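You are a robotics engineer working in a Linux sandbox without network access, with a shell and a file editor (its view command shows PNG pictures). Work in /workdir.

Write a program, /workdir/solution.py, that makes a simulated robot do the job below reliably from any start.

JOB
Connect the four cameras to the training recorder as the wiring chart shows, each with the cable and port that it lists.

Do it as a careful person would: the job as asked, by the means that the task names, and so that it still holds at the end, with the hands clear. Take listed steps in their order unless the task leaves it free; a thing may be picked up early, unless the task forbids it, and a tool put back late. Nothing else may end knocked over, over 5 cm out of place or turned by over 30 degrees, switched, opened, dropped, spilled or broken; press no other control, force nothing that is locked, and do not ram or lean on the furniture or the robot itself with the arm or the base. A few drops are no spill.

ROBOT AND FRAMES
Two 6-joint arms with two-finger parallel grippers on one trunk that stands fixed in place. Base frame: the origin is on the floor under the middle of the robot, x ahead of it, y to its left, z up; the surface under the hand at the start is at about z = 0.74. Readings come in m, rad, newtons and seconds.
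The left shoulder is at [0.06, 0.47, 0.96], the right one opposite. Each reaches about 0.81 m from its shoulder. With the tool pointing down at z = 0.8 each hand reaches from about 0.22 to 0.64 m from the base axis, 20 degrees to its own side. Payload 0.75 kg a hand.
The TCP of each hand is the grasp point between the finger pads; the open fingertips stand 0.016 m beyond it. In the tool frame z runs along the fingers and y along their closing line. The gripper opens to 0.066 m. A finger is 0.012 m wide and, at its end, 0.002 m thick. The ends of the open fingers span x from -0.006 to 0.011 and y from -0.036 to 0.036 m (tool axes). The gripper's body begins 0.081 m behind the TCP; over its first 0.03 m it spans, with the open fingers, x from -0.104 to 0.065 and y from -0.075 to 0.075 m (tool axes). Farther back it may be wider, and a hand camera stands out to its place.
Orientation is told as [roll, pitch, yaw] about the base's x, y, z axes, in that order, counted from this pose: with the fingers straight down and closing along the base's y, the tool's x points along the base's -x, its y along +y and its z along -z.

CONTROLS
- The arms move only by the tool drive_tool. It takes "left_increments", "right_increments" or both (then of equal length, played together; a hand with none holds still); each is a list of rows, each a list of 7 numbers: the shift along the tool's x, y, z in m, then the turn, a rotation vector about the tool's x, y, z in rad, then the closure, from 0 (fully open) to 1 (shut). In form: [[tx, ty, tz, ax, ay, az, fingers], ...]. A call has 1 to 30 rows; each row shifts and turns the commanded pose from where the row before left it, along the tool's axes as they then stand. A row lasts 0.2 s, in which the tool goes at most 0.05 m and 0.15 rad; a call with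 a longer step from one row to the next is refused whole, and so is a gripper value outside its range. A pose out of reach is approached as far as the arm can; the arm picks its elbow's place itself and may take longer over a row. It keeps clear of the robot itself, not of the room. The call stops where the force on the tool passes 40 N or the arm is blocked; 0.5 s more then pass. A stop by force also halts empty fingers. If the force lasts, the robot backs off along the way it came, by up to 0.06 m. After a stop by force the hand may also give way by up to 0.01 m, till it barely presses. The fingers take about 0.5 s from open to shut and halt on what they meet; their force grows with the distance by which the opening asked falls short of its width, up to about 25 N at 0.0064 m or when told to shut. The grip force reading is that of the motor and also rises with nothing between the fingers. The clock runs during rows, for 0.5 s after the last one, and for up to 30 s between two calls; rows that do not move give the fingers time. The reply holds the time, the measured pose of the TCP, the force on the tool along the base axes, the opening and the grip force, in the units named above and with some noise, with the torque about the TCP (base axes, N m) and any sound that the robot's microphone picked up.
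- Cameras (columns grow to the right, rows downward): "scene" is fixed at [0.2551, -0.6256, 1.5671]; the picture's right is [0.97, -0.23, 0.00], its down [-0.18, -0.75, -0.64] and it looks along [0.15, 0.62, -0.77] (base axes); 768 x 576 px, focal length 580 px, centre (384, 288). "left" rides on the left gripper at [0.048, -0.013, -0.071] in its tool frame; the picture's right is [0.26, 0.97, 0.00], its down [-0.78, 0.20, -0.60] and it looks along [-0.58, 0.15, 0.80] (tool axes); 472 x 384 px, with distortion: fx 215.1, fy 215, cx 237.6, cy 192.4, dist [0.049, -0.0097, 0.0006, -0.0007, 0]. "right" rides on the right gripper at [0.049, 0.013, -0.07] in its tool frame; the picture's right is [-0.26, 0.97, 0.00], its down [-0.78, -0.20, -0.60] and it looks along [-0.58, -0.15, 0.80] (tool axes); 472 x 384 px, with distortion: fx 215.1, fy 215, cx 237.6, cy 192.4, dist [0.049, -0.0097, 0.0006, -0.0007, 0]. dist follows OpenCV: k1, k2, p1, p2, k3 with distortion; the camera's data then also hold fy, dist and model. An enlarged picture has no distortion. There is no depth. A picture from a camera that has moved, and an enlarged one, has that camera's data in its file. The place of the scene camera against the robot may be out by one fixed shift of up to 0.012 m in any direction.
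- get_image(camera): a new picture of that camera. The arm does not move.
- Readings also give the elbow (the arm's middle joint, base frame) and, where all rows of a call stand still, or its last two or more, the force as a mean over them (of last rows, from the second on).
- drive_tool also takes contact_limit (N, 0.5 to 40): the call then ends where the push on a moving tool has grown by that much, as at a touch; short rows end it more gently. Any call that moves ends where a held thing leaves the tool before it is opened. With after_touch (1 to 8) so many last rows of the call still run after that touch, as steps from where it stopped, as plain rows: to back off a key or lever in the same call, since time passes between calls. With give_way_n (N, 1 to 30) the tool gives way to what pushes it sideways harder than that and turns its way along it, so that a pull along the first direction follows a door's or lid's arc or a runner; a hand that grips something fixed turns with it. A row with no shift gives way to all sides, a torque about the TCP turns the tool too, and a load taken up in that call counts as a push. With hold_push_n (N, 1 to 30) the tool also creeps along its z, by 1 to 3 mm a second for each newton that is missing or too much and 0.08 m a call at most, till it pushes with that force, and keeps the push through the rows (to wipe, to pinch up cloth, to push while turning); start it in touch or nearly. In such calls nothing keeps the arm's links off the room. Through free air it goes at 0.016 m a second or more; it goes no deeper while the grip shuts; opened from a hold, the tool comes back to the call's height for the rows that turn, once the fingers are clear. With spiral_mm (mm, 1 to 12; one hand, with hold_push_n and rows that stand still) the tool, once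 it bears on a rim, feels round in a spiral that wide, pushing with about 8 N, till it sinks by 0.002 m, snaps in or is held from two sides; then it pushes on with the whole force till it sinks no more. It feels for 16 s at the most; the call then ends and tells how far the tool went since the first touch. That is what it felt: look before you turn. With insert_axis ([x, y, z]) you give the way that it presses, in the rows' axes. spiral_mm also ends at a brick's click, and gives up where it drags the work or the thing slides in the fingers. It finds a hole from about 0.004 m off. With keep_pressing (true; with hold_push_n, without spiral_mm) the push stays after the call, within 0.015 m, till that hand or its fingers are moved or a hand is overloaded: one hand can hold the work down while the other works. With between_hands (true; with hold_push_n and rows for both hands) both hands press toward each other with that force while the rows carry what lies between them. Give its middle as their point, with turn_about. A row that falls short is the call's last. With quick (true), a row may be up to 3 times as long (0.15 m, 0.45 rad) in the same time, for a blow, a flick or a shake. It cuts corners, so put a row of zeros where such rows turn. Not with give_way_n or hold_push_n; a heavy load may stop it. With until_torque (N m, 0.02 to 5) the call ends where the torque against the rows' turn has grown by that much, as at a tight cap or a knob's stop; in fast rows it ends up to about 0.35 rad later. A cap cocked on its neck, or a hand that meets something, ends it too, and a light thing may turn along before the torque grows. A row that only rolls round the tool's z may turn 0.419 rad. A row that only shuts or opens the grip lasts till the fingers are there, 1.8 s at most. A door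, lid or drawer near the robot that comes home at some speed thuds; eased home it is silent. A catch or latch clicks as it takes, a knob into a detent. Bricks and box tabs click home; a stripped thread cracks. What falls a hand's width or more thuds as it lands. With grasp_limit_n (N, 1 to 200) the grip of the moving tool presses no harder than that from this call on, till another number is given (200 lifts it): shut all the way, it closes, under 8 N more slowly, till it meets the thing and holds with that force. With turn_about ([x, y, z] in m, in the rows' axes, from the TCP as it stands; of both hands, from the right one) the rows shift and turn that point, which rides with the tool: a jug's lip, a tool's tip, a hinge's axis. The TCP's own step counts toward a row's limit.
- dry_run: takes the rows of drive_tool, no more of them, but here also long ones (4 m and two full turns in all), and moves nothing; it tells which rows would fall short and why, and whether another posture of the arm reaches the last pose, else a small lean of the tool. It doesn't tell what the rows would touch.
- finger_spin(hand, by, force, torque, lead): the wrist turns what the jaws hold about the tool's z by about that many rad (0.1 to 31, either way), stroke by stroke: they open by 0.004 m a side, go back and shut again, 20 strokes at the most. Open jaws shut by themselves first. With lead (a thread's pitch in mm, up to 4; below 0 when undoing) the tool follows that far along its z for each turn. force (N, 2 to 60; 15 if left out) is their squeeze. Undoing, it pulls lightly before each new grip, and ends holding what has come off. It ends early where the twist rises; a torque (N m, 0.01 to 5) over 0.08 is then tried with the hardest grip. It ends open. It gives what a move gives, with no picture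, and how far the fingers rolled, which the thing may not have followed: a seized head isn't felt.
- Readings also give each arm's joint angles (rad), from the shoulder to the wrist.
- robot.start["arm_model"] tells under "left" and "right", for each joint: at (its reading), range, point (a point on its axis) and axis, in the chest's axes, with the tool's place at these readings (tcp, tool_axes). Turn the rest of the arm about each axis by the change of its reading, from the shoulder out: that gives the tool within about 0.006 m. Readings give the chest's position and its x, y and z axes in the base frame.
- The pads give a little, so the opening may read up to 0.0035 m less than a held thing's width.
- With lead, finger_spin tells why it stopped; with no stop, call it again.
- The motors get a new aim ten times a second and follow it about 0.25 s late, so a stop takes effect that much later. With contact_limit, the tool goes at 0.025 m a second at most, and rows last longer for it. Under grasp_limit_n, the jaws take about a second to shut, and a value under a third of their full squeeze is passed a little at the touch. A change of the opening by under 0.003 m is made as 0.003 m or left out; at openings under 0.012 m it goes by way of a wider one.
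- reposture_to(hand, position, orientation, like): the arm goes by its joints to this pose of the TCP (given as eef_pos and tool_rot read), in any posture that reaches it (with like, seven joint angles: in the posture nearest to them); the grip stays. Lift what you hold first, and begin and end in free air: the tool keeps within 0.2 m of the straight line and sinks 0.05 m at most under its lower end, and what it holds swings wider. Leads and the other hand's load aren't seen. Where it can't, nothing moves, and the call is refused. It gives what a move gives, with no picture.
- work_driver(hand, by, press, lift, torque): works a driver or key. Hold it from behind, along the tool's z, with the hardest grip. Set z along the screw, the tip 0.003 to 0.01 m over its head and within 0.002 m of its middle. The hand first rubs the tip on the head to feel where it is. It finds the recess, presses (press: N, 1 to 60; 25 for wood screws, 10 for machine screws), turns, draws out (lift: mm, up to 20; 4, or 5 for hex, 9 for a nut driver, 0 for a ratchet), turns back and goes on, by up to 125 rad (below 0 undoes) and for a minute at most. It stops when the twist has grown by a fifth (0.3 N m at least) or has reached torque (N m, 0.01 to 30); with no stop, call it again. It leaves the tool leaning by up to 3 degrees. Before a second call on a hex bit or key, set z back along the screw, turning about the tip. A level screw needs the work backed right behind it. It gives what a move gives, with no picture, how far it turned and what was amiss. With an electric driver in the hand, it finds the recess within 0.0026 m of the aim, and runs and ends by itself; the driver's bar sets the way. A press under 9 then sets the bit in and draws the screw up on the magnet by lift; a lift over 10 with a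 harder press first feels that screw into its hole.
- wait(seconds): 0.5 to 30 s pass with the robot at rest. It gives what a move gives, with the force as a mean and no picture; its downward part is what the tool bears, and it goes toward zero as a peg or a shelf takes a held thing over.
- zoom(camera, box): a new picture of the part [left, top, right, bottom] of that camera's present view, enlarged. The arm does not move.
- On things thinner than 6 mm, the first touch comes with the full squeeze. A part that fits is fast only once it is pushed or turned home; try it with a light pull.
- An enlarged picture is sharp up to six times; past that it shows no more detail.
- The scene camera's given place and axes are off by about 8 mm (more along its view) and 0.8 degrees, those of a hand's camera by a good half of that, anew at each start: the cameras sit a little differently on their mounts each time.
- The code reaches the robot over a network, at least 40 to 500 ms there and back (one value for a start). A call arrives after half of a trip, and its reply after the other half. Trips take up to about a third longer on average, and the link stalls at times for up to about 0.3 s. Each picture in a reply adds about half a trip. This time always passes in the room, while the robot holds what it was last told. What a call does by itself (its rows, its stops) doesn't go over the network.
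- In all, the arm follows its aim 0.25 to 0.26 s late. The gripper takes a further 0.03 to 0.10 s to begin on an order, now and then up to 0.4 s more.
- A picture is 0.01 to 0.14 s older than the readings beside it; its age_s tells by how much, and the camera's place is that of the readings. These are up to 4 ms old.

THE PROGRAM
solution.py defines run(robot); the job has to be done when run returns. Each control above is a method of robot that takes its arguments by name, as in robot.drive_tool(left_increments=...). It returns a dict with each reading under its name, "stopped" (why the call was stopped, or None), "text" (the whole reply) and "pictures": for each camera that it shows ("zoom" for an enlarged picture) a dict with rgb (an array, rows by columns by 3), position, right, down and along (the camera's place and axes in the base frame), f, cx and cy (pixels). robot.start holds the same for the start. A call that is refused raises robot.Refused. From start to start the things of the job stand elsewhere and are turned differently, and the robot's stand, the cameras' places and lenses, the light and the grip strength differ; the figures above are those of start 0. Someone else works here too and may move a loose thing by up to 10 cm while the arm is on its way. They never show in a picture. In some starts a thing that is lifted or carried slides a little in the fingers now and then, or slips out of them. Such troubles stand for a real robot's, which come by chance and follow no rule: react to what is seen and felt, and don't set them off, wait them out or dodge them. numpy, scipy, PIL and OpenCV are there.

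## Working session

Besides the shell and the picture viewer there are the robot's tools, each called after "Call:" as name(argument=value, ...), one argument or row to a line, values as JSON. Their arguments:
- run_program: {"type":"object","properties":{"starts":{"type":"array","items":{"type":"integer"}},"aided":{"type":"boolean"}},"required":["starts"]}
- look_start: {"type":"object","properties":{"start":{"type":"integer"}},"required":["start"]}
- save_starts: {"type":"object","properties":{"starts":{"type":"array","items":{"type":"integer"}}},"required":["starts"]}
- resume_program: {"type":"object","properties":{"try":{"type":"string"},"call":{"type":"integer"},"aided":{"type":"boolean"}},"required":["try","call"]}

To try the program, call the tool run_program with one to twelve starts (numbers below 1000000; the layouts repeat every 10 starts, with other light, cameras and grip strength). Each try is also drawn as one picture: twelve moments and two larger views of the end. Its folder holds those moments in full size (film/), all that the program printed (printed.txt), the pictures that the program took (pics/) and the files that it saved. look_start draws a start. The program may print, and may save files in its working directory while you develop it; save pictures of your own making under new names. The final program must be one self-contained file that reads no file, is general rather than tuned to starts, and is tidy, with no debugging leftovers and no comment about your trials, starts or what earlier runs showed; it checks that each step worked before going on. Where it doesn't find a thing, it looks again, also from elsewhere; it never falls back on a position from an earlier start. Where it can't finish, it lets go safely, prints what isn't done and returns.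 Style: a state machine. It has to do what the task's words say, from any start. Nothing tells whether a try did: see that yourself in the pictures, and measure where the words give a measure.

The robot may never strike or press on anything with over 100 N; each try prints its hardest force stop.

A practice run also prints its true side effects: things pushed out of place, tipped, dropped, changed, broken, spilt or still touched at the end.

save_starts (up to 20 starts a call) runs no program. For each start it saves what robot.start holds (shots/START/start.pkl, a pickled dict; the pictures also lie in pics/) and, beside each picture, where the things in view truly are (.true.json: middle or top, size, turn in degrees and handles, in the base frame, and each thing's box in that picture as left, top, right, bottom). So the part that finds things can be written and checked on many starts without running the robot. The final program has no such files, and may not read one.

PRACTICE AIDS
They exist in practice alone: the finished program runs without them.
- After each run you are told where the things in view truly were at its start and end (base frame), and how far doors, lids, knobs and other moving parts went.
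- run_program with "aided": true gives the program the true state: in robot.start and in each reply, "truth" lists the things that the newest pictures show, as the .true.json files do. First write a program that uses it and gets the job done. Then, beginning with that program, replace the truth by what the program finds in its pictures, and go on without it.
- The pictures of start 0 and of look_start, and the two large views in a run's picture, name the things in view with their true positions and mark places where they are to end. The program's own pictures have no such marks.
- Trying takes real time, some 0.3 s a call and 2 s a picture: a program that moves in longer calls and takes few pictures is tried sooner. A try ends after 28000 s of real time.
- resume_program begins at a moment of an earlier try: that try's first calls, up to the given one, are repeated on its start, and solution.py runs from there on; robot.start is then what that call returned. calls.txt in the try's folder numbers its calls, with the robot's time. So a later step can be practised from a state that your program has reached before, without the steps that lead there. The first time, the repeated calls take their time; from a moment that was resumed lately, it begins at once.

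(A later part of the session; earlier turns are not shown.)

```bash
cd /workdir; ls; ls src dev runs; wc -l src/*.py dev/*.py; cat src/10_geometry.py src/20_arm.py
```

```text
__pycache__
dev
pics
runs
shots
solution.py
src
start0
dev:
a1.py
a10.py
a11.py
a12.py
a13.py
a14.py
a15.py
a16.py
a17.py
a2.py
a3.py
a4.py
a5.py
a6.py
a7.py
a8.py
a9.py
build.sh
e1.py
e10.py
e11.py
e12.py
e13.py
e14.py
e2.py
e3.py
e4.py
e5.py
e6.py
e7.py
e7head.py
e8.py
e9.py
explib.py
kin.py
lib.py
logwrap.py
mont.py
plot.py
vis0.py
xcommon.py
xe.py

runs:
002_start1
003_start0
004_start0
005_start5
006_start0
007_start0
008_start0
009_start0
010_start0
011_start0
012_start0
013_start0
014_start0
015_start0
016_start0

src:
10_geometry.py
20_arm.py
30_vision.py
40_models.py
50_hand.py
   88 src/10_geometry.py
  151 src/20_arm.py
  147 src/30_vision.py
  183 src/40_models.py
   56 src/50_hand.py
   18 dev/a1.py
   11 dev/a10.py
   18 dev/a11.py
   18 dev/a12.py
   15 dev/a13.py
   11 dev/a14.py
   25 dev/a15.py
   11 dev/a16.py
   13 dev/a17.py
    8 dev/a2.py
   72 dev/a3.py
   72 dev/a4.py
   44 dev/a5.py
   15 dev/a6.py
   15 dev/a7.py
   19 dev/a8.py
   20 dev/a9.py
   25 dev/e1.py
   44 dev/e10.py
   48 dev/e11.py
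   45 dev/e12.py
   14 dev/e13.py
   62 dev/e14.py
   20 dev/e2.py
   27 dev/e3.py
   39 dev/e4.py
   69 dev/e5.py
   20 dev/e6.py
   34 dev/e7.py
   28 dev/e7head.py
   38 dev/e8.py
   43 dev/e9.py
   47 dev/explib.py
   30 dev/kin.py
   15 dev/lib.py
   41 dev/logwrap.py
   15 dev/mont.py
   19 dev/plot.py
   51 dev/vis0.py
   10 dev/xcommon.py
   33 dev/xe.py
 1847 total
"""Wire the cameras to the recorder as the wall chart shows."""
import cv2
import numpy as np
from scipy.ndimage import gaussian_filter1d, map_coordinates
from scipy.optimize import linear_sum_assignment
from scipy.spatial.transform import Rotation

MM = 1e-3
DEG = np.pi / 180
X, Y, Z = np.eye(3)
TABLE_Z = 0.74
FINGERS_DOWN = np.diag([-1.0, 1.0, -1.0])


# ---------------------------------------------------------------- geometry

def turn(vector):
    return cv2.Rodrigues(np.asarray(vector, float))[0]


def turn_vector(matrix):
    return Rotation.from_matrix(matrix).as_rotvec()


def unit(vectors):
    return vectors / (np.linalg.norm(vectors, axis=-1, keepdims=True) + 1e-12)


def wrap(angle):
    return (angle + np.pi) % (2 * np.pi) - np.pi


def orthonormal(matrix):
    u, _, vt = np.linalg.svd(matrix)
    return u @ vt


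class Pose:
    """A place t with axes R."""

    def __init__(self, t=(0, 0, 0), R=np.eye(3)):
        self.t, self.R = np.array(t, float), np.array(R, float)

    def __matmul__(self, other):
        return Pose(self.R @ other.t + self.t, self.R @ other.R)

    def __call__(self, points):
        return np.asarray(points) @ self.R.T + self.t

    @property
    def inverse(self):
        return Pose(-self.R.T @ self.t, self.R.T)

    @property
    def heading(self):
        return np.arctan2(self.R[1, 0], self.R[0, 0])

    def shifted(self, offset):
        return Pose(self.t + offset, self.R)

    def nudged(self, step):
        """Shift by step[:3] and turn by step[3:], both in the pose's own axes."""
        return self @ Pose(step[:3], turn(step[3:]))

    def step_to(self, other):
        return np.r_[self.R.T @ (other.t - self.t), turn_vector(self.R.T @ other.R)]

    def distance(self, other):
        step = self.step_to(other)
        return np.linalg.norm(step[:3]), np.linalg.norm(step[3:])

    def line_to(self, other, stride, swing):
        """Poses along the straight way to other, which is the last of them."""
        length, angle = self.distance(other)
        count = max(1, int(np.ceil(max(length / stride, angle / swing))))
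        step = self.step_to(other)
        return [self.nudged(step * (i + 1) / count) for i in range(count)]


def level(point, heading):
    return Pose(point, turn(Z * heading))


def tool_pose(point, heading=0.0, tilt=0.0):
    """The tool facing along heading, its fingers tilted forward from straight down."""
    return Pose(point, turn(Z * heading) @ turn(-Y * tilt) @ FINGERS_DOWN)


# ---------------------------------------------------------------- arms

FULL_OPENING = 0.066
JOINTS = [0, 1, 3, 4, 5, 6]


class Chain:
    """Kinematics of one arm."""

    def __init__(self, model, chest):
        self.zero = np.array(model['at'])[JOINTS]
        self.limits = np.array(model['range'])[JOINTS]
        self.points = chest(np.array(model['point'])[JOINTS])
        self.axes = unit(np.array(model['axis'])[JOINTS] @ chest.R.T)
        self.tool = chest @ Pose(model['tcp'], orthonormal(np.array(model['tool_axes']).T))

    def forward(self, q):
        """The tool's pose and its Jacobian."""
        R, t, axes, points = np.eye(3), np.zeros(3), [], []
        for axis, point, angle in zip(self.axes, self.points, q - self.zero):
            axes.append(R @ axis)
            points.append(R @ point + t)
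            joint = turn(axis * angle)
            t, R = t + R @ (point - joint @ point), R @ joint
        tool = Pose(t, R) @ self.tool
        return tool, np.vstack([np.cross(axes, tool.t - np.array(points)).T, np.transpose(axes)])

    def solve(self, pose, q):
        """The joint angles near q that give the pose, or None."""
        for _ in range(30):
            tool, J = self.forward(q)
            error = np.r_[pose.t - tool.t, turn_vector(pose.R @ tool.R.T)]
            if np.abs(error).max() < 1e-5:
                return q
            step = np.linalg.solve(J.T @ J + 1e-6 * np.eye(6), J.T @ error)
            q = q + step * min(1.0, 0.4 / np.abs(step).max())
        return None


class Arm:
    """One arm with its gripper. Its joints stick within a band around their aim,
    so each move leads every joint by the edge of that band."""

    def __init__(self, robot, side, readings):
        self.robot, self.side, self.readings = robot, side, readings
        self.sign = 1 if side == 'left' else -1
        chest = Pose(readings['chest position'], np.array(readings['chest axes']).T)
        self.chain = Chain(readings['arm_model'][side], chest)
        self.aim = self.pose
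        self.closure = 1 - self.width / FULL_OPENING
        self.band = np.array([8, 36, 16, 6, 9, 10]) * 1e-3
        self.centre = np.zeros(6)

    @property
    def pose(self):
        R = Rotation.from_euler('xyz', self.readings[self.side + '_tool_rot']).as_matrix()
        return Pose(self.readings[self.side + '_eef_pos'], R @ FINGERS_DOWN)

    @property
    def joints(self):
        rough = np.array(self.readings[self.side + '_joint angles'])[JOINTS]
        fine = self.chain.solve(self.pose, rough)
        return rough if fine is None else fine

    @property
    def width(self):
        return self.readings[self.side + '_width']

    @property
    def lead(self):
        """How far each joint's aim is ahead of the joint."""
        q = self.joints
        aimed = self.chain.solve(self.aim, q)
        return self.centre.copy() if aimed is None else aimed - q

    def drive(self, aims, rest=0, **options):
        """Play the aims as rows; the reply of the last call."""
        aims = list(aims)
        aims += (aims[-1:] or [self.aim]) * rest
        while aims:
            part, aims = aims[:30], aims[30:]
            rows = [[*map(float, a.step_to(b)), float(self.closure)]
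                    for a, b in zip([self.aim] + part, part)]
            reply = self.robot.drive_tool(**{self.side + '_increments': rows}, **options)
            self.readings.update(reply)
            self.aim = part[-1]
            if reply['stopped']:
                self.aim = self.pose
                break
        return reply

    def open_to(self, width):
        self.closure = float(np.clip(1 - width / FULL_OPENING, 0, 1))
        self.drive([], rest=3)

    def travel(self, *goals, stride=0.03):
        """Move along straight lines through the goals; True if nothing stopped it."""
        aims, last = [], self.aim
        for goal in goals:
            aims += last.line_to(goal, stride, 0.12)
            last = goal
        return not self.drive(aims)['stopped']

    def glide(self, goal, stride=0.01, extra=0.0, **options):
        """A short straight move with the joints' sticking made up for."""
        start, lead = self.joints, self.lead
        q, aims = start, []
        for pose in self.pose.line_to(goal, stride, 0.08):
            after = self.chain.solve(pose, q)
            if after is None:
                return False
            moving = np.abs(after - q) > 3e-4
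            lead = np.where(moving, self.centre + np.sign(after - q) * self.band / 2, lead)
            if not aims:
                aims.append(self.chain.forward(q + lead)[0])
            aims.append(self.chain.forward(after + lead + extra)[0])
            q = after
        rows = [p for a, b in zip([self.aim] + aims, aims) for p in a.line_to(b, 0.045, 0.14)]
        if self.drive(rows, rest=1, **options)['stopped']:
            return False
        if not np.any(extra):
            self.learn_band(self.joints - start)
        return True

    def learn_band(self, moved):
        """A joint that moved rests at an edge of its band; one that did not, within it."""
        lead = self.lead
        within = np.clip(self.centre, lead - self.band / 2, lead + self.band / 2)
        self.centre = np.where(np.abs(moved) > 1e-3, lead - np.sign(moved) * self.band / 2, within)

    def measure_band(self):
        """Rock all joints to and fro in free air."""
        q, leads = self.joints, []
        for way in (1, -1, 1):
            self.travel(self.chain.forward(q + way * np.array([3, 5, -4, 3, 3, 3]) * 0.01)[0], stride=0.02)
            self.drive([], rest=1)
            leads.append(self.lead)
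        self.band = np.clip(np.abs(leads[2] - leads[1]), 0.002, 0.08)
        self.centre = (leads[2] + leads[1]) / 2

    def place(self, goal, tolerance=0.5 * MM, tries=5):
        """Bring the tool's reading to the goal."""
        for _ in range(tries):
            length, angle = self.pose.distance(goal)
            if length < tolerance and angle < tolerance * 15:
                return True
            if not self.glide(goal, stride=0.02):
                return False
        return self.pose.distance(goal)[0] < 3 * tolerance
```

```bash
cd /workdir; cat src/30_vision.py src/40_models.py
```

```text
# ---------------------------------------------------------------- pictures

class View:
    """An enlarged (so undistorted) picture with its camera's pose."""

    def __init__(self, picture, offset=np.zeros(3), white=np.ones(3)):
        axes = orthonormal(np.c_[picture['right'], picture['down'], picture['along']])
        self.camera = Pose(picture['position'] + axes @ offset, axes)
        self.f = picture['f']
        self.centre = np.array([picture['cx'], picture['cy']]) - 0.5
        self.rgb = picture['rgb'].astype(np.float32) / np.float32(white)
        self.grey = self.rgb.mean(2)
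        self.size = np.array(self.grey.shape[::-1])
        red, green, blue = np.moveaxis(self.rgb, 2, 0)
        self.chroma = (red - (green + blue) / 2) + 0.866j * (green - blue)
        self.saturation = np.abs(self.chroma) / (self.rgb.max(2) + 20)
        self.fingers = np.zeros(self.grey.shape, bool)
        self.near_finger = self.fingers

    def project(self, points):
        local = self.camera.inverse(points)
        return local[..., :2] / np.maximum(local[..., 2:], 1e-3) * self.f + self.centre

    def ray(self, pixels):
        flat = (np.asarray(pixels, float) - self.centre) / self.f
        return np.concatenate([flat, np.ones(flat.shape[:-1] + (1,))], -1) @ self.camera.R.T

    def hit(self, pixels, point, normal):
        """Where the pixels' rays meet a plane."""
        rays = self.ray(pixels)
        return self.camera.t + rays * ((point - self.camera.t) @ normal / (rays @ normal))[..., None]

    def scale(self, point):
        """Pixels to a metre at that point."""
        return self.f / max(self.camera.inverse(point)[2], 0.01)

    def inside(self, pixels, margin=3):
        return ((pixels >= margin) & (pixels <= self.size - 1 - margin)).all(-1)

    def mask(self, *solids):
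        """The outline of convex solids, each given by its corners."""
        image = np.zeros(self.grey.shape, np.uint8)
        for corners in solids:
            pixels = np.clip(self.project(corners), -4000, 4000)
            cv2.fillConvexPoly(image, cv2.convexHull(np.int32(np.round(pixels))), 1)
        return image > 0

    def read(self, image, pixels, outside=0.0):
        pixels = np.float32(pixels)
        return map_coordinates(np.float32(image), [pixels[..., 1], pixels[..., 0]], order=1, cval=outside)

    def colour(self, hue, spread=None):
        """Which pixels have that hue; with None, any strong colour."""
        strong = self.saturation > 0.2
        if hue is None:
            return strong
        return strong & (np.abs(np.angle(self.chroma * np.exp(-1j * hue))) < spread)


def grow(mask, pixels):
    size = 2 * max(1, int(round(pixels))) + 1
    return cv2.dilate(np.uint8(mask), cv2.getStructuringElement(cv2.MORPH_ELLIPSE, (size, size))) > 0


class Edges:
    """Model points where an image should rise along the given picture directions.
    A double edge rises twice, at twin pixels before and after the point."""

    def __init__(self, points, normals, image, least, twin=0.0, either_way=False):
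        self.points, self.normals, self.image, self.least = points, normals, image, least
        self.twin, self.either_way = np.broadcast_to(twin, len(points)), either_way

    def search(self, view, pose, reach):
        """The pixels where the edges really are, and which of them were found."""
        pixels, normals = view.project(pose(self.points)), self.normals
        steps = np.arange(-reach - 3, reach + 3.01, 0.5)
        along = normals[:, None, ::-1] * [-1, 1]

        def slope(shift):
            line = pixels[:, None] + normals[:, None] * (steps + shift[:, None])[..., None]
            line = np.clip(line, 1, view.size - 2)
            profile = np.mean([view.read(self.image, line + k * along) for k in (-1, 0, 1)], 0)
            rise = 2 * gaussian_filter1d(profile, 1.8, axis=1, order=1)
            return np.abs(rise) if self.either_way else np.maximum(rise, 0)

        rise = slope(self.twin)
        if self.twin.any():
            rise = (np.sqrt(rise) + np.sqrt(slope(-self.twin))) ** 2 / 4
        peak = (rise >= np.roll(rise, 1, 1)) & (rise >= np.roll(rise, -1, 1)) & (np.abs(steps) <= reach)
        score = np.where(peak, np.sqrt(rise) * np.exp(-0.4 * (steps / reach) ** 2), 0)
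        rows, best = np.arange(len(pixels)), np.clip(score.argmax(1), 1, len(steps) - 2)
        before, top, after = (rise[rows, best + k] for k in (-1, 0, 1))
        offset = steps[best] + 0.25 * np.clip((after - before) / np.maximum(2 * top - before - after, 1e-6), -1, 1)
        return pixels + normals * offset[:, None], peak[rows, best] & (top > self.least)


def straight_edges(view, pose, lines, hidden, spacing=4.0):
    """Points and picture normals along lines given as (start, end, outward direction)."""
    points, tangents, outward = [], [], []
    for start, end, out in lines:
        length = np.linalg.norm(np.diff(view.project(pose([start, end])), axis=0))
        for share in np.linspace(0.12, 0.88, int(np.clip(length / spacing, 3, 30))):
            points.append(start + (end - start) * share)
            tangents.append(unit(end - start))
            outward.append(out)
    points = np.array(points)
    pixels = view.project(pose(points))
    normals = unit(view.project(pose(points + np.array(tangents) * MM)) - pixels)[:, ::-1] * [-1, 1]
    across = ((view.project(pose(points + np.array(outward) * MM)) - pixels) * normals).sum(1)
    seen = view.inside(pixels) & (view.read(hidden, pixels, 1) < 0.5)
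    return points[seen], (normals * np.sign(across)[:, None])[seen], np.abs(across)[seen] / MM


class Fit:
    """A model's pose as fitted to a picture: how many edge points agree, and what share."""

    def __init__(self, pose, count=0, share=0.0):
        self.pose, self.count, self.share = pose, count, share


def fit_edges(view, model, pose, spread, reaches, prior=None):
    """Move the pose until the edges that model(view, pose) gives lie on the picture's.
    spread holds how far (m, rad; own axes) the truth is likely to be from the prior."""
    prior, stiffness, fit = prior or pose, np.diag(1 / np.square(spread)), Fit(pose)
    for reach in reaches:
        groups = [edges for edges in model(view, pose) if len(edges.points)]
        if not groups:
            return Fit(pose)
        targets, found = map(np.concatenate, zip(*(g.search(view, pose, reach) for g in groups)))
        points = np.concatenate([g.points for g in groups])[found]
        normals, targets = np.concatenate([g.normals for g in groups])[found], targets[found]
        if len(points) < 6:
            return Fit(pose)
        for width in (reach / 1.5, reach / 2.5, reach / 3, reach / 3):
            seen = view.camera.inverse @ pose
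            local = seen(points)
            miss = ((targets - local[:, :2] / local[:, 2:] * view.f - view.centre) * normals).sum(1)
            pull = np.c_[normals, -(normals * local[:, :2]).sum(1) / local[:, 2]] * view.f / local[:, 2:] @ seen.R
            J = np.c_[pull, np.cross(points, pull)]
            weights = 1 / (1 + (miss / width) ** 2) ** 2 / max(1.0, width) ** 2
            pose = pose.nudged(np.linalg.solve(J.T * weights @ J + stiffness,
                                               J.T * weights @ miss + stiffness @ pose.step_to(prior)))
        count = int((np.abs(miss) < 1.2).sum())
        fit = Fit(pose, count, count / len(found))
    return fit


# ---------------------------------------------------------------- the fingers as seen

TIP_FRONT, TIP_BACK, TIP_Z = -2 * MM, 8 * MM, 16 * MM


def finger_corners(side, width, length):
    """A finger's wedge (tool frame): inner front, inner back, outer back and outer
    front corner at its end, then the same that far up."""
    end = np.array([[TIP_FRONT, 0, TIP_Z], [TIP_BACK, 0, TIP_Z],
                    [TIP_BACK, 1.8 * MM, TIP_Z], [TIP_FRONT, 1.8 * MM, TIP_Z]])
    flare = np.array([[-0.331, 0.091, -1], [0.209, 0.091, -1], [0.209, 0.431, -1], [-0.331, 0.431, -1]])
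    return (np.vstack([end, end + flare * length]) + Y * width / 2) * [1, side, 1]


def finger_model(width):
    def model(view, tool):
        lines = []
        for side in (1, -1):
            c = finger_corners(side, width, 22 * MM)
            lines += [(c[0], c[4], -X - side * Y), (c[0], c[1], Z - side * Y), (c[2], c[6], X + side * Y)]
        points, normals, _ = straight_edges(view, tool, lines, np.zeros_like(view.fingers))
        return [Edges(points, normals, 80 * np.log(view.grey + 10), 5)]
    return model


# ---------------------------------------------------------------- plugs

# A plug's frame lies where its boot meets its clear nose: x to the nose, z to the latch.
BOOT_LENGTH, BOOT_WIDTH, BOOT_HEIGHT = 23.3 * MM, 13.85 * MM, 11 * MM
NOSE_LENGTH, CONE_LENGTH = 13.5 * MM, 10 * MM
LYING_Z = TABLE_Z + BOOT_HEIGHT / 2


def plug_solids():
    """Corner points of the boot, the cone behind it, the nose and a stub of cable."""
    signs = np.array([[a, b, c] for a in (1, -1) for b in (1, -1) for c in (1, -1)])
    arc = np.linspace(0, np.pi / 2, 5)
    octant = np.array([[np.cos(e) * np.cos(a), np.cos(e) * np.sin(a), np.sin(e)] for e in arc for a in arc])
    corner = np.array([BOOT_LENGTH, BOOT_WIDTH, BOOT_HEIGHT]) / 2 + (octant - 1) * 2 * MM
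    boot = (corner[None] * signs[:, None]).reshape(-1, 3) - X * BOOT_LENGTH / 2
    nose = np.vstack([np.c_[np.full(4, x), signs[:4, 1:] * (np.array([5.87, 4.03]) - cut) * MM]
                      for x, cut in ((0, 0), (NOSE_LENGTH - 0.9 * MM, 0), (NOSE_LENGTH, 0.9))])
    circle = np.linspace(0, 2 * np.pi, 24, endpoint=False)

    def round_part(*rings):
        return np.vstack([np.c_[np.full(24, x), r * np.cos(circle), r * np.sin(circle)] for x, r in rings])

    end = -BOOT_LENGTH - CONE_LENGTH
    return (boot, round_part((-BOOT_LENGTH, 4.78 * MM), (end, 3.4 * MM)), nose,
            round_part((end, 2.7 * MM), (end - 6 * MM, 2.7 * MM)))


BOOT, CONE, NOSE, STUB = plug_solids()


def silhouette(view, pose, solid, spacing=3.5):
    """Points around a convex solid's outline, with their outward picture normals."""
    pixels = view.project(pose(solid))
    first = cv2.convexHull(np.float32(pixels), clockwise=False, returnPoints=False)[:, 0]
    second = np.roll(first, -1)
    sides = pixels[second] - pixels[first]
    lengths = np.linalg.norm(sides, axis=1) + 1e-9
    starts = np.r_[0, np.cumsum(lengths)]
    marks = np.arange(0, starts[-1], max(spacing, starts[-1] / 200))
    k = np.searchsorted(starts, marks, 'right') - 1
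    share = ((marks - starts[k]) / lengths[k])[:, None]
    return solid[first[k]] * (1 - share) + solid[second[k]] * share, unit(sides[k])[:, ::-1] * [1, -1]


def plug_model(cable, hidden, with_nose=True):
    def model(view, pose):
        tint = -np.real(view.chroma * np.exp(-1j * cable.hue))
        boot, cone, nose, stub = (view.mask(pose(solid)) for solid in (BOOT, CONE, NOSE, STUB))
        from_behind = pose.inverse(view.camera.t)[0] < 0
        parts = [(BOOT, cone if from_behind else cone | nose, tint, 4), (CONE, boot | stub, tint, 4)]
        if with_nose:
            parts.append((NOSE, boot | view.fingers, view.grey, 2.5))
        groups = []
        for solid, others, image, least in parts:
            points, normals = silhouette(view, pose, solid)
            pixels = view.project(pose(points))
            seen = view.inside(pixels) & (view.read(grow(others | hidden, 2), pixels, 1) < 0.5)
            groups.append(Edges(points[seen], normals[seen], image, least, either_way=solid is NOSE))
        return groups
    return model


def plug_evidence(view, cable, hidden):
    """1 where the cable's colour shows, -1 where it does not, less where something may hide it."""
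    evidence = np.where(cable.pixels(view), 1.0, np.where(view.colour(None), -0.3, -1.0))
    return np.float32(np.where(hidden, 0, evidence))


def match_plug(view, evidence, pose, shift):
    """Slide the plug's outline over the evidence by up to shift (m): the best score
    (1 is perfect) and the pose there."""
    scale = view.scale(pose.t)
    shrink = min(1.0, 1500 / scale)
    solids = [view.project(pose(solid)) * shrink for solid in (BOOT, CONE, STUB, NOSE)]
    rim, slide = max(2, int(3 * MM * scale * shrink)), int(shift * scale * shrink) + 1
    corner = np.floor(np.vstack(solids).min(0)) - rim
    size = np.int32(np.vstack(solids).max(0) - corner) + rim + 2
    if size.max() > 400:
        return -1.0, pose
    masks = []
    for pixels in solids:
        masks.append(np.zeros(size[::-1], np.uint8))
        cv2.fillConvexPoly(masks[-1], cv2.convexHull(np.int32((pixels - corner) * 16)), 1, shift=4)
    boot, cone, stub, nose = (mask > 0 for mask in masks)
    body = boot | cone | stub
    if pose.inverse(view.camera.t)[0] > 0:
        body &= ~nose
    around = (grow(boot | cone, rim) | nose) & ~body & ~grow(stub, 1)
    template = np.float32(body / max(body.sum(), 1) - around / max(around.sum(), 1)) / 2
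    warp = np.c_[np.eye(2) * shrink, slide - corner]
    window = cv2.warpAffine(evidence, warp, tuple(map(int, size + 2 * slide)))
    _, score, _, best = cv2.minMaxLoc(cv2.matchTemplate(window, template, cv2.TM_CCORR))
    return score, pose.shifted(view.camera.R[:, :2] @ (np.array(best) - slide) / (shrink * scale))


# ---------------------------------------------------------------- sockets

# A socket's frame lies in the middle of its mouth: x into it, z up.
HOLE, RIM, FRAME = np.array([12.9, 9.05]) * MM, 0.84 * MM, np.array([19.7, 18.15]) * MM
SOCKET_Z = TABLE_Z + 32 * MM


def rectangle(size, way=1):
    """The sides of a rectangle around a socket, as lines that face outward (way 1) or inward."""
    w, h = size / 2
    corners = np.array([[0, w, h], [0, -w, h], [0, -w, -h], [0, w, -h]])
    return [(corners[i], corners[(i + 1) % 4], way * out) for i, out in enumerate((Z, -Y, -Z, Y))]


def socket_model(framed, hidden):
    def model(view, pose):
        points, normals, scale = straight_edges(view, pose, rectangle(HOLE + RIM), hidden)
        groups = [Edges(points, normals, view.grey, 2, twin=scale * RIM / 2)]
        if framed:
            points, normals, _ = straight_edges(view, pose, rectangle(FRAME, -1), hidden)
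            groups.append(Edges(points, normals, view.grey, 4))
        return groups
    return model


def face_picture(view, pose, ys, zs, image=None, outside=0.0):
    """The face around a socket seen squarely; rows run down through zs, columns through ys."""
    y, z = np.meshgrid(ys, zs)
    pixels = view.project(pose(np.stack([0 * y, y, z], -1)))
    return view.read(view.grey if image is None else image, pixels, outside)


def masked_match(image, seen, template):
    """Normalised correlation over the seen pixels alone, and the share of the template that they cover."""
    def total(a, b):
        return cv2.matchTemplate(np.float32(a), np.float32(b), cv2.TM_CCORR).astype(float)

    image, ones = (image - image[seen].mean()) * seen if seen.any() else image * 0, np.ones_like(template)
    count = np.maximum(total(seen, ones), 1)
    a, b = total(image, ones), total(seen, template)
    spread = (total(image ** 2, ones) - a ** 2 / count + 4 * count) * (total(seen, template ** 2) - b ** 2 / count)
    match = (total(image, template) - a * b / count) / np.sqrt(np.maximum(spread, 1e-3))
    return match, count / template.size


def match_socket(view, pose, framed, hidden, shift):
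    """Slide a socket's pattern over its face by up to shift (m): the best score and the pose there."""
    pitch = 0.3 * MM
    half, slide = int(12 * MM / pitch), int(shift / pitch)
    marks = np.arange(half + slide, -half - slide - 1, -1) * pitch
    y, z = np.abs(np.meshgrid(*[np.arange(-half, half + 1) * pitch] * 2))

    def within(size):
        return (y < size[0] / 2) & (z < size[1] / 2)

    template = (within(FRAME) | (not framed)) - 0.5 * within(HOLE + 2 * RIM) - 0.5 * within(HOLE)
    match, cover = masked_match(face_picture(view, pose, marks, marks),
                                face_picture(view, pose, marks, marks, hidden, 1) < 0.01, template)
    score = match * np.minimum(cover / 0.4, 1)
    row, column = np.unravel_index(score.argmax(), score.shape)
    return score.max(), pose @ Pose([0, (slide - column) * pitch, (slide - row) * pitch])
```

```bash
cd /workdir; cat src/50_hand.py dev/build.sh dev/logwrap.py dev/lib.py dev/xe.py dev/xcommon.py dev/e14.py
```

```text
# ---------------------------------------------------------------- hands and what they see

def zoom_box(picture, local, factor):
    """The box that enlarges a camera's view around a point given in its own axes."""
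    size = np.array(picture['rgb'].shape[1::-1])
    middle = local[:2] / max(local[2], 0.01) * picture['f'] + [picture['cx'], picture['cy']]
    corner = np.clip(middle - size / factor / 2, 0, size - size / factor)
    return [float(value) for value in (*corner, *(corner + size / factor))]


class Hand(Arm):
    """An arm with the camera that rides on its gripper."""

    def __init__(self, robot, side, readings):
        super().__init__(robot, side, readings)
        self.lens = robot.start['pictures'][side]
        self.mount = self.pose.inverse @ View(self.lens).camera
        self.offset, self.white = np.zeros(3), np.ones(3)

    def look(self, point, factor):
        """An enlarged picture around a point, with the fingers marked in it."""
        box = zoom_box(self.lens, (self.pose @ self.mount).inverse(point) - self.offset, factor)
        view = View(self.robot.zoom(camera=self.side, box=box)['pictures']['zoom'], self.offset, self.white)
        view.tool = view.camera @ Pose(-self.offset) @ self.mount.inverse
        near, far = (view.mask(view.tool(finger_corners(side, self.width - 0.8 * MM, 55 * MM)))
                     for side in (-self.sign, self.sign))
        view.near_finger, view.fingers = grow(near, 2), grow(near | far, 2)
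        return view

    def calibrate(self):
        """Over the bare bench: find where the camera sits against the fingertips, and its tint."""
        view = self.look(self.pose(Z * TIP_Z), 1.6)
        fits = []
        for guess in np.vstack([np.zeros(3), np.eye(3), -np.eye(3)]) * 5 * MM:
            fits.append(fit_edges(view, finger_model(self.width), view.tool @ Pose(guess),
                                  [6 * MM] * 3 + [1e-4] * 3, (20, 14, 9, 5, 3, 2), view.tool))
        best = max(fits, key=lambda fit: fit.count)
        if best.share < 0.55:
            return False
        self.offset = self.offset + view.camera.R.T @ (view.tool.t - best.pose.t)
        bench = view.rgb[~view.fingers & (view.grey > 80) & (view.rgb.max(2) < 245) & (view.saturation < 0.3)]
        if len(bench) > 1000:
            self.white = self.white * np.median(bench / bench.mean(1, keepdims=True), 0)
        return True


class Cable:
    """A cable as the chart lists it."""

    def __init__(self, hue, spread):
        self.hue, self.spread = hue, spread

    def pixels(self, view):
        return view.colour(self.hue, self.spread)


#!/bin/bash
# usage: build.sh extra-files...
cd /workdir; cat src/[1-5]*.py dev/xcommon.py "$@" dev/logwrap.py > solution.py; python3 -m py_compile solution.py


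# ---- development wrapper
import pickle as _pk, time as _tm, io as _io, glob as _gl, traceback as _tb
np.set_printoptions(precision=3,suppress=True,linewidth=200)
def _dec(q):
    q=dict(q); q['pictures']={c:{**p,'rgb':cv2.imdecode(np.frombuffer(p['rgb'],np.uint8),1)} for c,p in q['pictures'].items()}; return q
class _Log:
    def __init__(s,r): s.r=r; s.start=r.start; s.Refused=r.Refused; s.log=[]; s.replay=[]; s.base=0
    def __getattr__(s,n):
        if n.startswith('__'): raise AttributeError(n)
        f=getattr(s.r,n)
        def g(**k):
            if len(s.log)<len(s.replay):
                e=s.replay[len(s.log)]; s.log.append(e)
                if e[0]!=n: print('REPLAY MISMATCH',e[0],n)
                if e[1]: raise s.Refused(e[3])
                return _dec(e[3])
            try: o=f(**k)
            except s.Refused as e:
                s.log.append((n,'refused',k,str(e))); raise
            q={a:b for a,b in o.items() if a!='pictures'}
            q['pictures']={c:{**p,'rgb':cv2.imencode('.png',p['rgb'])[1].tobytes()} for c,p in o.get('pictures',{}).items()}
            s.log.append((n,'',k,q))
            if o.get('stopped') and 'contact_limit' not in k: print('   [stopped]',o['stopped'][:110])
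            for l in o.get('text','').split('\n'):
                if any(w in l for w in('sound','heard','click','thud','microphone')): print('   [sound]',l)
            return o
        return g
_run=run
_print=print
_LOG=None
def print(*a,**k):
    if not _LOG or len(_LOG.log)>=len(_LOG.replay): _print(f'[{len(_LOG.log) if _LOG else 0}]',*a,**k)
def run(robot):
    global _LOG
    _LOG=r=_Log(robot)
    if 'REPLAY' in globals():
        r.start,log=_pk.load(open(_gl.glob(f'/workdir/runs/{REPLAY[0]}*')[0]+'/log.pkl','rb')); r.replay=log[:REPLAY[1]]
    try: _run(r)
    finally: _pk.dump((r.start,r.log),open('log.pkl','wb'))
import pickle,glob,sys,os,json
import numpy as np,cv2
np.set_printoptions(precision=1,suppress=True,linewidth=220)
src=''.join(open(f).read() for f in sorted(glob.glob('/workdir/src/*.py')))
exec(compile(src,'src','exec'),globals())
exec(open('/workdir/dev/xcommon.py').read(),globals())
sys.path.insert(0,'/workdir/dev')
from mont import mont
def load(run):
    d=glob.glob(f'/workdir/runs/{run}*')[0]
    return pickle.load(open(d+'/log.pkl','rb'))
def pic(reply,cam='zoom'):
    p=dict(reply['pictures'][cam])
    if isinstance(p['rgb'],bytes): p['rgb']=cv2.imdecode(np.frombuffer(p['rgb'],np.uint8),1)
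    return p
def grip_pose(tilt,back=7*MM,low=-4.3*MM,roll=0):
    R=turn(X*roll)@turn(-Y*tilt)@FINGERS_DOWN
    front,rear=R@[TIP_FRONT,0,TIP_Z],R@[TIP_BACK,0,TIP_Z]
    return Pose([-back-front[0],-rear[1],low-min(rear[2],front[2])],R)
def lying(h,cable,guess,name,shift=0.02,span=20):
    v=h.look(guess(-X*0.01),2.6)
    ev=plug_evidence(v,cable,v.fingers)
    sc,p=max((match_plug(v,ev,guess.nudged([0,0,0,0,0,a*DEG]),shift) for a in range(-span,span+1,5)),key=lambda x:x[0])
    p=Pose(v.hit(v.project(p.t),guess.t,Z),p.R)
    f=fit_edges(v,plug_model(cable,v.fingers),p,[.01]*3+[.05,.05,.2],(10,7,5,3,2,2))
    print('lying',round(sc,2),f.count,round(f.share,2),fmt(f.pose)); overlay(v,name,f.pose)
    return f.pose
def held(h,cable,inhand,name,v=None):
    v=v or h.look((h.pose@inhand)(-X*0.008),4)
    p=v.tool@inhand
    f=fit_edges(v,plug_model(cable,v.near_finger),p,[.003]*3+[.08,.15,.08],(14,10,7,5,3,2,2))
    r=v.tool.inverse@f.pose
    print('held',f.count,round(f.share,2),'vs nominal',fmt(GRIP@r),'w',h.width,h.readings[h.side+'_grip_force']); overlay(v,name,f.pose)
    return r

GRIP=grip_pose(25*DEG)
def rep(h,tag):
    r=h.readings; print(tag,'F',r[h.side+'_ft_force'],'M',r[h.side+'_moment'],'lead',np.round(h.lead*1e3,1),'w',h.width)
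def both(h,cable,ih,S,framed,name,shift=.012,sp=.005):
    v=h.look(((h.pose@ih)(X*.002)+S.t)/2,3.4)
    f=fit_edges(v,plug_model(cable,v.near_finger),v.tool@ih,[.003]*3+[.08,.15,.08],(14,10,7,5,3,2,2)); ih=v.tool.inverse@f.pose
    hid=v.fingers|grow(v.mask(f.pose(NOSE),f.pose(BOOT)),3)
    sc,p=match_socket(v,S,framed,hid,shift)
    g=fit_edges(v,socket_model(framed,hid),p,[sp]*3+[.01]*3,(6,4,3,2))
    print(name,'plug',f.count,round(f.share,2),fmt(GRIP@ih),'| sock',round(sc,2),g.count,round(g.share,2),fmt(g.pose),'| tip',fmt(g.pose.inverse@f.pose@Pose(X*NOSE_LENGTH)))
    overlay(v,name,f.pose,g.pose)
    return ih,(g.pose if sc>.6 else S)
def extra(h): print('    ',[l for l in h.readings['text'].split('\n') if not l.startswith(('left_','right_','chest','time','left j','right j'))])
def overlay(view,name,plug=None,socket=None,S=2):
    im=cv2.resize(np.uint8(np.clip(view.rgb,0,255)),None,fx=S,fy=S,interpolation=cv2.INTER_CUBIC)
    px=lambda P:np.int32(((view.project(P)+0.5)*S-0.5)*16)
    if plug is not None:
        for s in(BOOT,CONE,NOSE): cv2.polylines(im,[cv2.convexHull(px(plug(s)))],True,(0,0,255),1,cv2.LINE_AA,4)
    if socket is not None:
        for sz in(HOLE,HOLE+2*RIM): cv2.polylines(im,[px(socket(np.array([l[0] for l in rectangle(sz)])))],True,(255,0,0),1,cv2.LINE_AA,4)
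    cs,_=cv2.findContours(cv2.resize(np.uint8(view.fingers),None,fx=S,fy=S,interpolation=cv2.INTER_NEAREST),cv2.RETR_LIST,cv2.CHAIN_APPROX_NONE); cv2.drawContours(im,cs,-1,(0,200,200),1)
    cv2.imwrite(name+'.jpg',im[::-1,::-1,::-1])
def fmt(p): return f'{np.round(p.t*1e3,1)} ypr {np.round(Rotation.from_matrix(p.R).as_euler("ZYX",degrees=True),1)}'
REPLAY=('012',39)
def run(robot):
    rd=dict(robot.start); L,R=Hand(robot,'left',rd),Hand(robot,'right',rd); h=L
    R.travel(tool_pose([.3,-.45,1.08]))
    h.travel(tool_pose([.33,.12,.9],0,-10*DEG))
    h.measure_band(); print('band',h.band*1e3,h.centre*1e3)
    print(h.calibrate(),h.offset*1e3,h.white)
    cable=Cable(25*DEG,13*DEG)
    p=level([.391,.099,LYING_Z],-91*DEG)
    h.open_to(.034)
    h.travel((p@GRIP).shifted(Z*.07)); h.glide((p@GRIP).shifted(Z*.03))
    p=lying(h,cable,p,'a1')
    h.glide((p@GRIP).shifted(Z*.012))
    p=lying(h,cable,p,'a2',.005,5)
    h.glide(p@GRIP); rep(h,'down')
    h.open_to(0); h.drive([],rest=2); rep(h,'shut')
    ih=held(h,cable,GRIP.inverse,'a4')
    h.glide(h.pose.shifted(Z*.05))
    S=level([.461,.006,.775],-2*DEG)
    tip=lambda: S.inverse@h.pose@ih@Pose(X*NOSE_LENGTH)
    def goal(gap,y=0,z=0): return S@Pose([-gap-NOSE_LENGTH,y,z])@ih.inverse
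    h.travel(goal(.05,0,.02))
    for k,(gap,y,z) in enumerate(((.03,-.006,-.002),(.02,-.005,-.003),(.012,-.004,-.003),(.006,-.003,-.003))):
        h.glide(goal(gap,y,z)); h.drive([],rest=2)
        ih,S=both(h,cable,ih,S,True,f'b{k}',sp=.01)

    K=np.array([172,1060,908,50,148,42.])
    def see(name):
        v=h.look((h.pose@ih)(X*.0),6); overlay(v,name)
    h.glide(goal(.02))
    for gap in (.014,.009,.005,.002):
        h.glide(goal(gap)); print(gap,fmt(tip()))
    both(h,cable,ih,S,True,'c0',.003,.002)

    S=S@Pose([.001,0,-.0007])
    def follow(poses,F):
        lead=h.lead; q=h.joints; aims=[]; J=h.chain.forward(q)[1]; f=S.R[:,0]*F
        ex=J.T@np.r_[f,np.cross(h.pose.R@ih(X*NOSE_LENGTH),f)]/K
        lead=np.clip(lead-follow.ex,h.centre-h.band/2,h.centre+h.band/2)
        for p in poses:
            a=h.chain.solve(p,q); lead=np.where(abs(a-q)>1e-4,h.centre+np.sign(a-q)*h.band/2,lead); q=a
            aims.append(h.chain.forward(q+lead+ex)[0])
        follow.ex=ex
        return h.drive(aims,rest=1)
    rng=np.random.default_rng(1)
    for k in range(14):
        y,z=rng.uniform(-1,1,2)*MM*(k>1)
        follow.ex=np.zeros(6); F=(3,5)[k%2]
        for gap in (.012,.007,.004,.002): h.glide(goal(gap,y,z))
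        out=[np.round(tip().t*1e3,1)]
        follow([goal(.001,y,z),goal(0,y,z),goal(0,y,z)],F); out.append(np.round(tip().t*1e3,1)); see(f'p{k:02d}')
        for way in (1,-1,1,-1):
            if tip().t[0]>.002: break
            pts=[]; ys=np.linspace(-1.8,1.8,24)*MM*way
            for i in range(24): pts.append(goal(0,y+ys[i],z+MM*1.5*(-.9,1,1,.9,-1,-1)[i%6]))
            follow(pts+[goal(0,y,z)]*2,F); out.append(np.round(tip().t*1e3,1))
        print('trial',k,'F',F,np.round(np.array([y,z])*1e3,1),*out)
        see(f'q{k:02d}')
        follow([h.pose]*2,0)
        h.glide(h.pose.shifted(-S.R[:,0]*.015))
        if tip().t[0]>-.002: print('stuck',fmt(tip())); h.glide(h.pose.shifted(-S.R[:,0]*.02))
        h.glide(goal(.02,-.004,-.003)); ih,_=both(h,cable,ih,S,True,f'r{k}',.004,.002) if k%4==3 else (ih,0)
```

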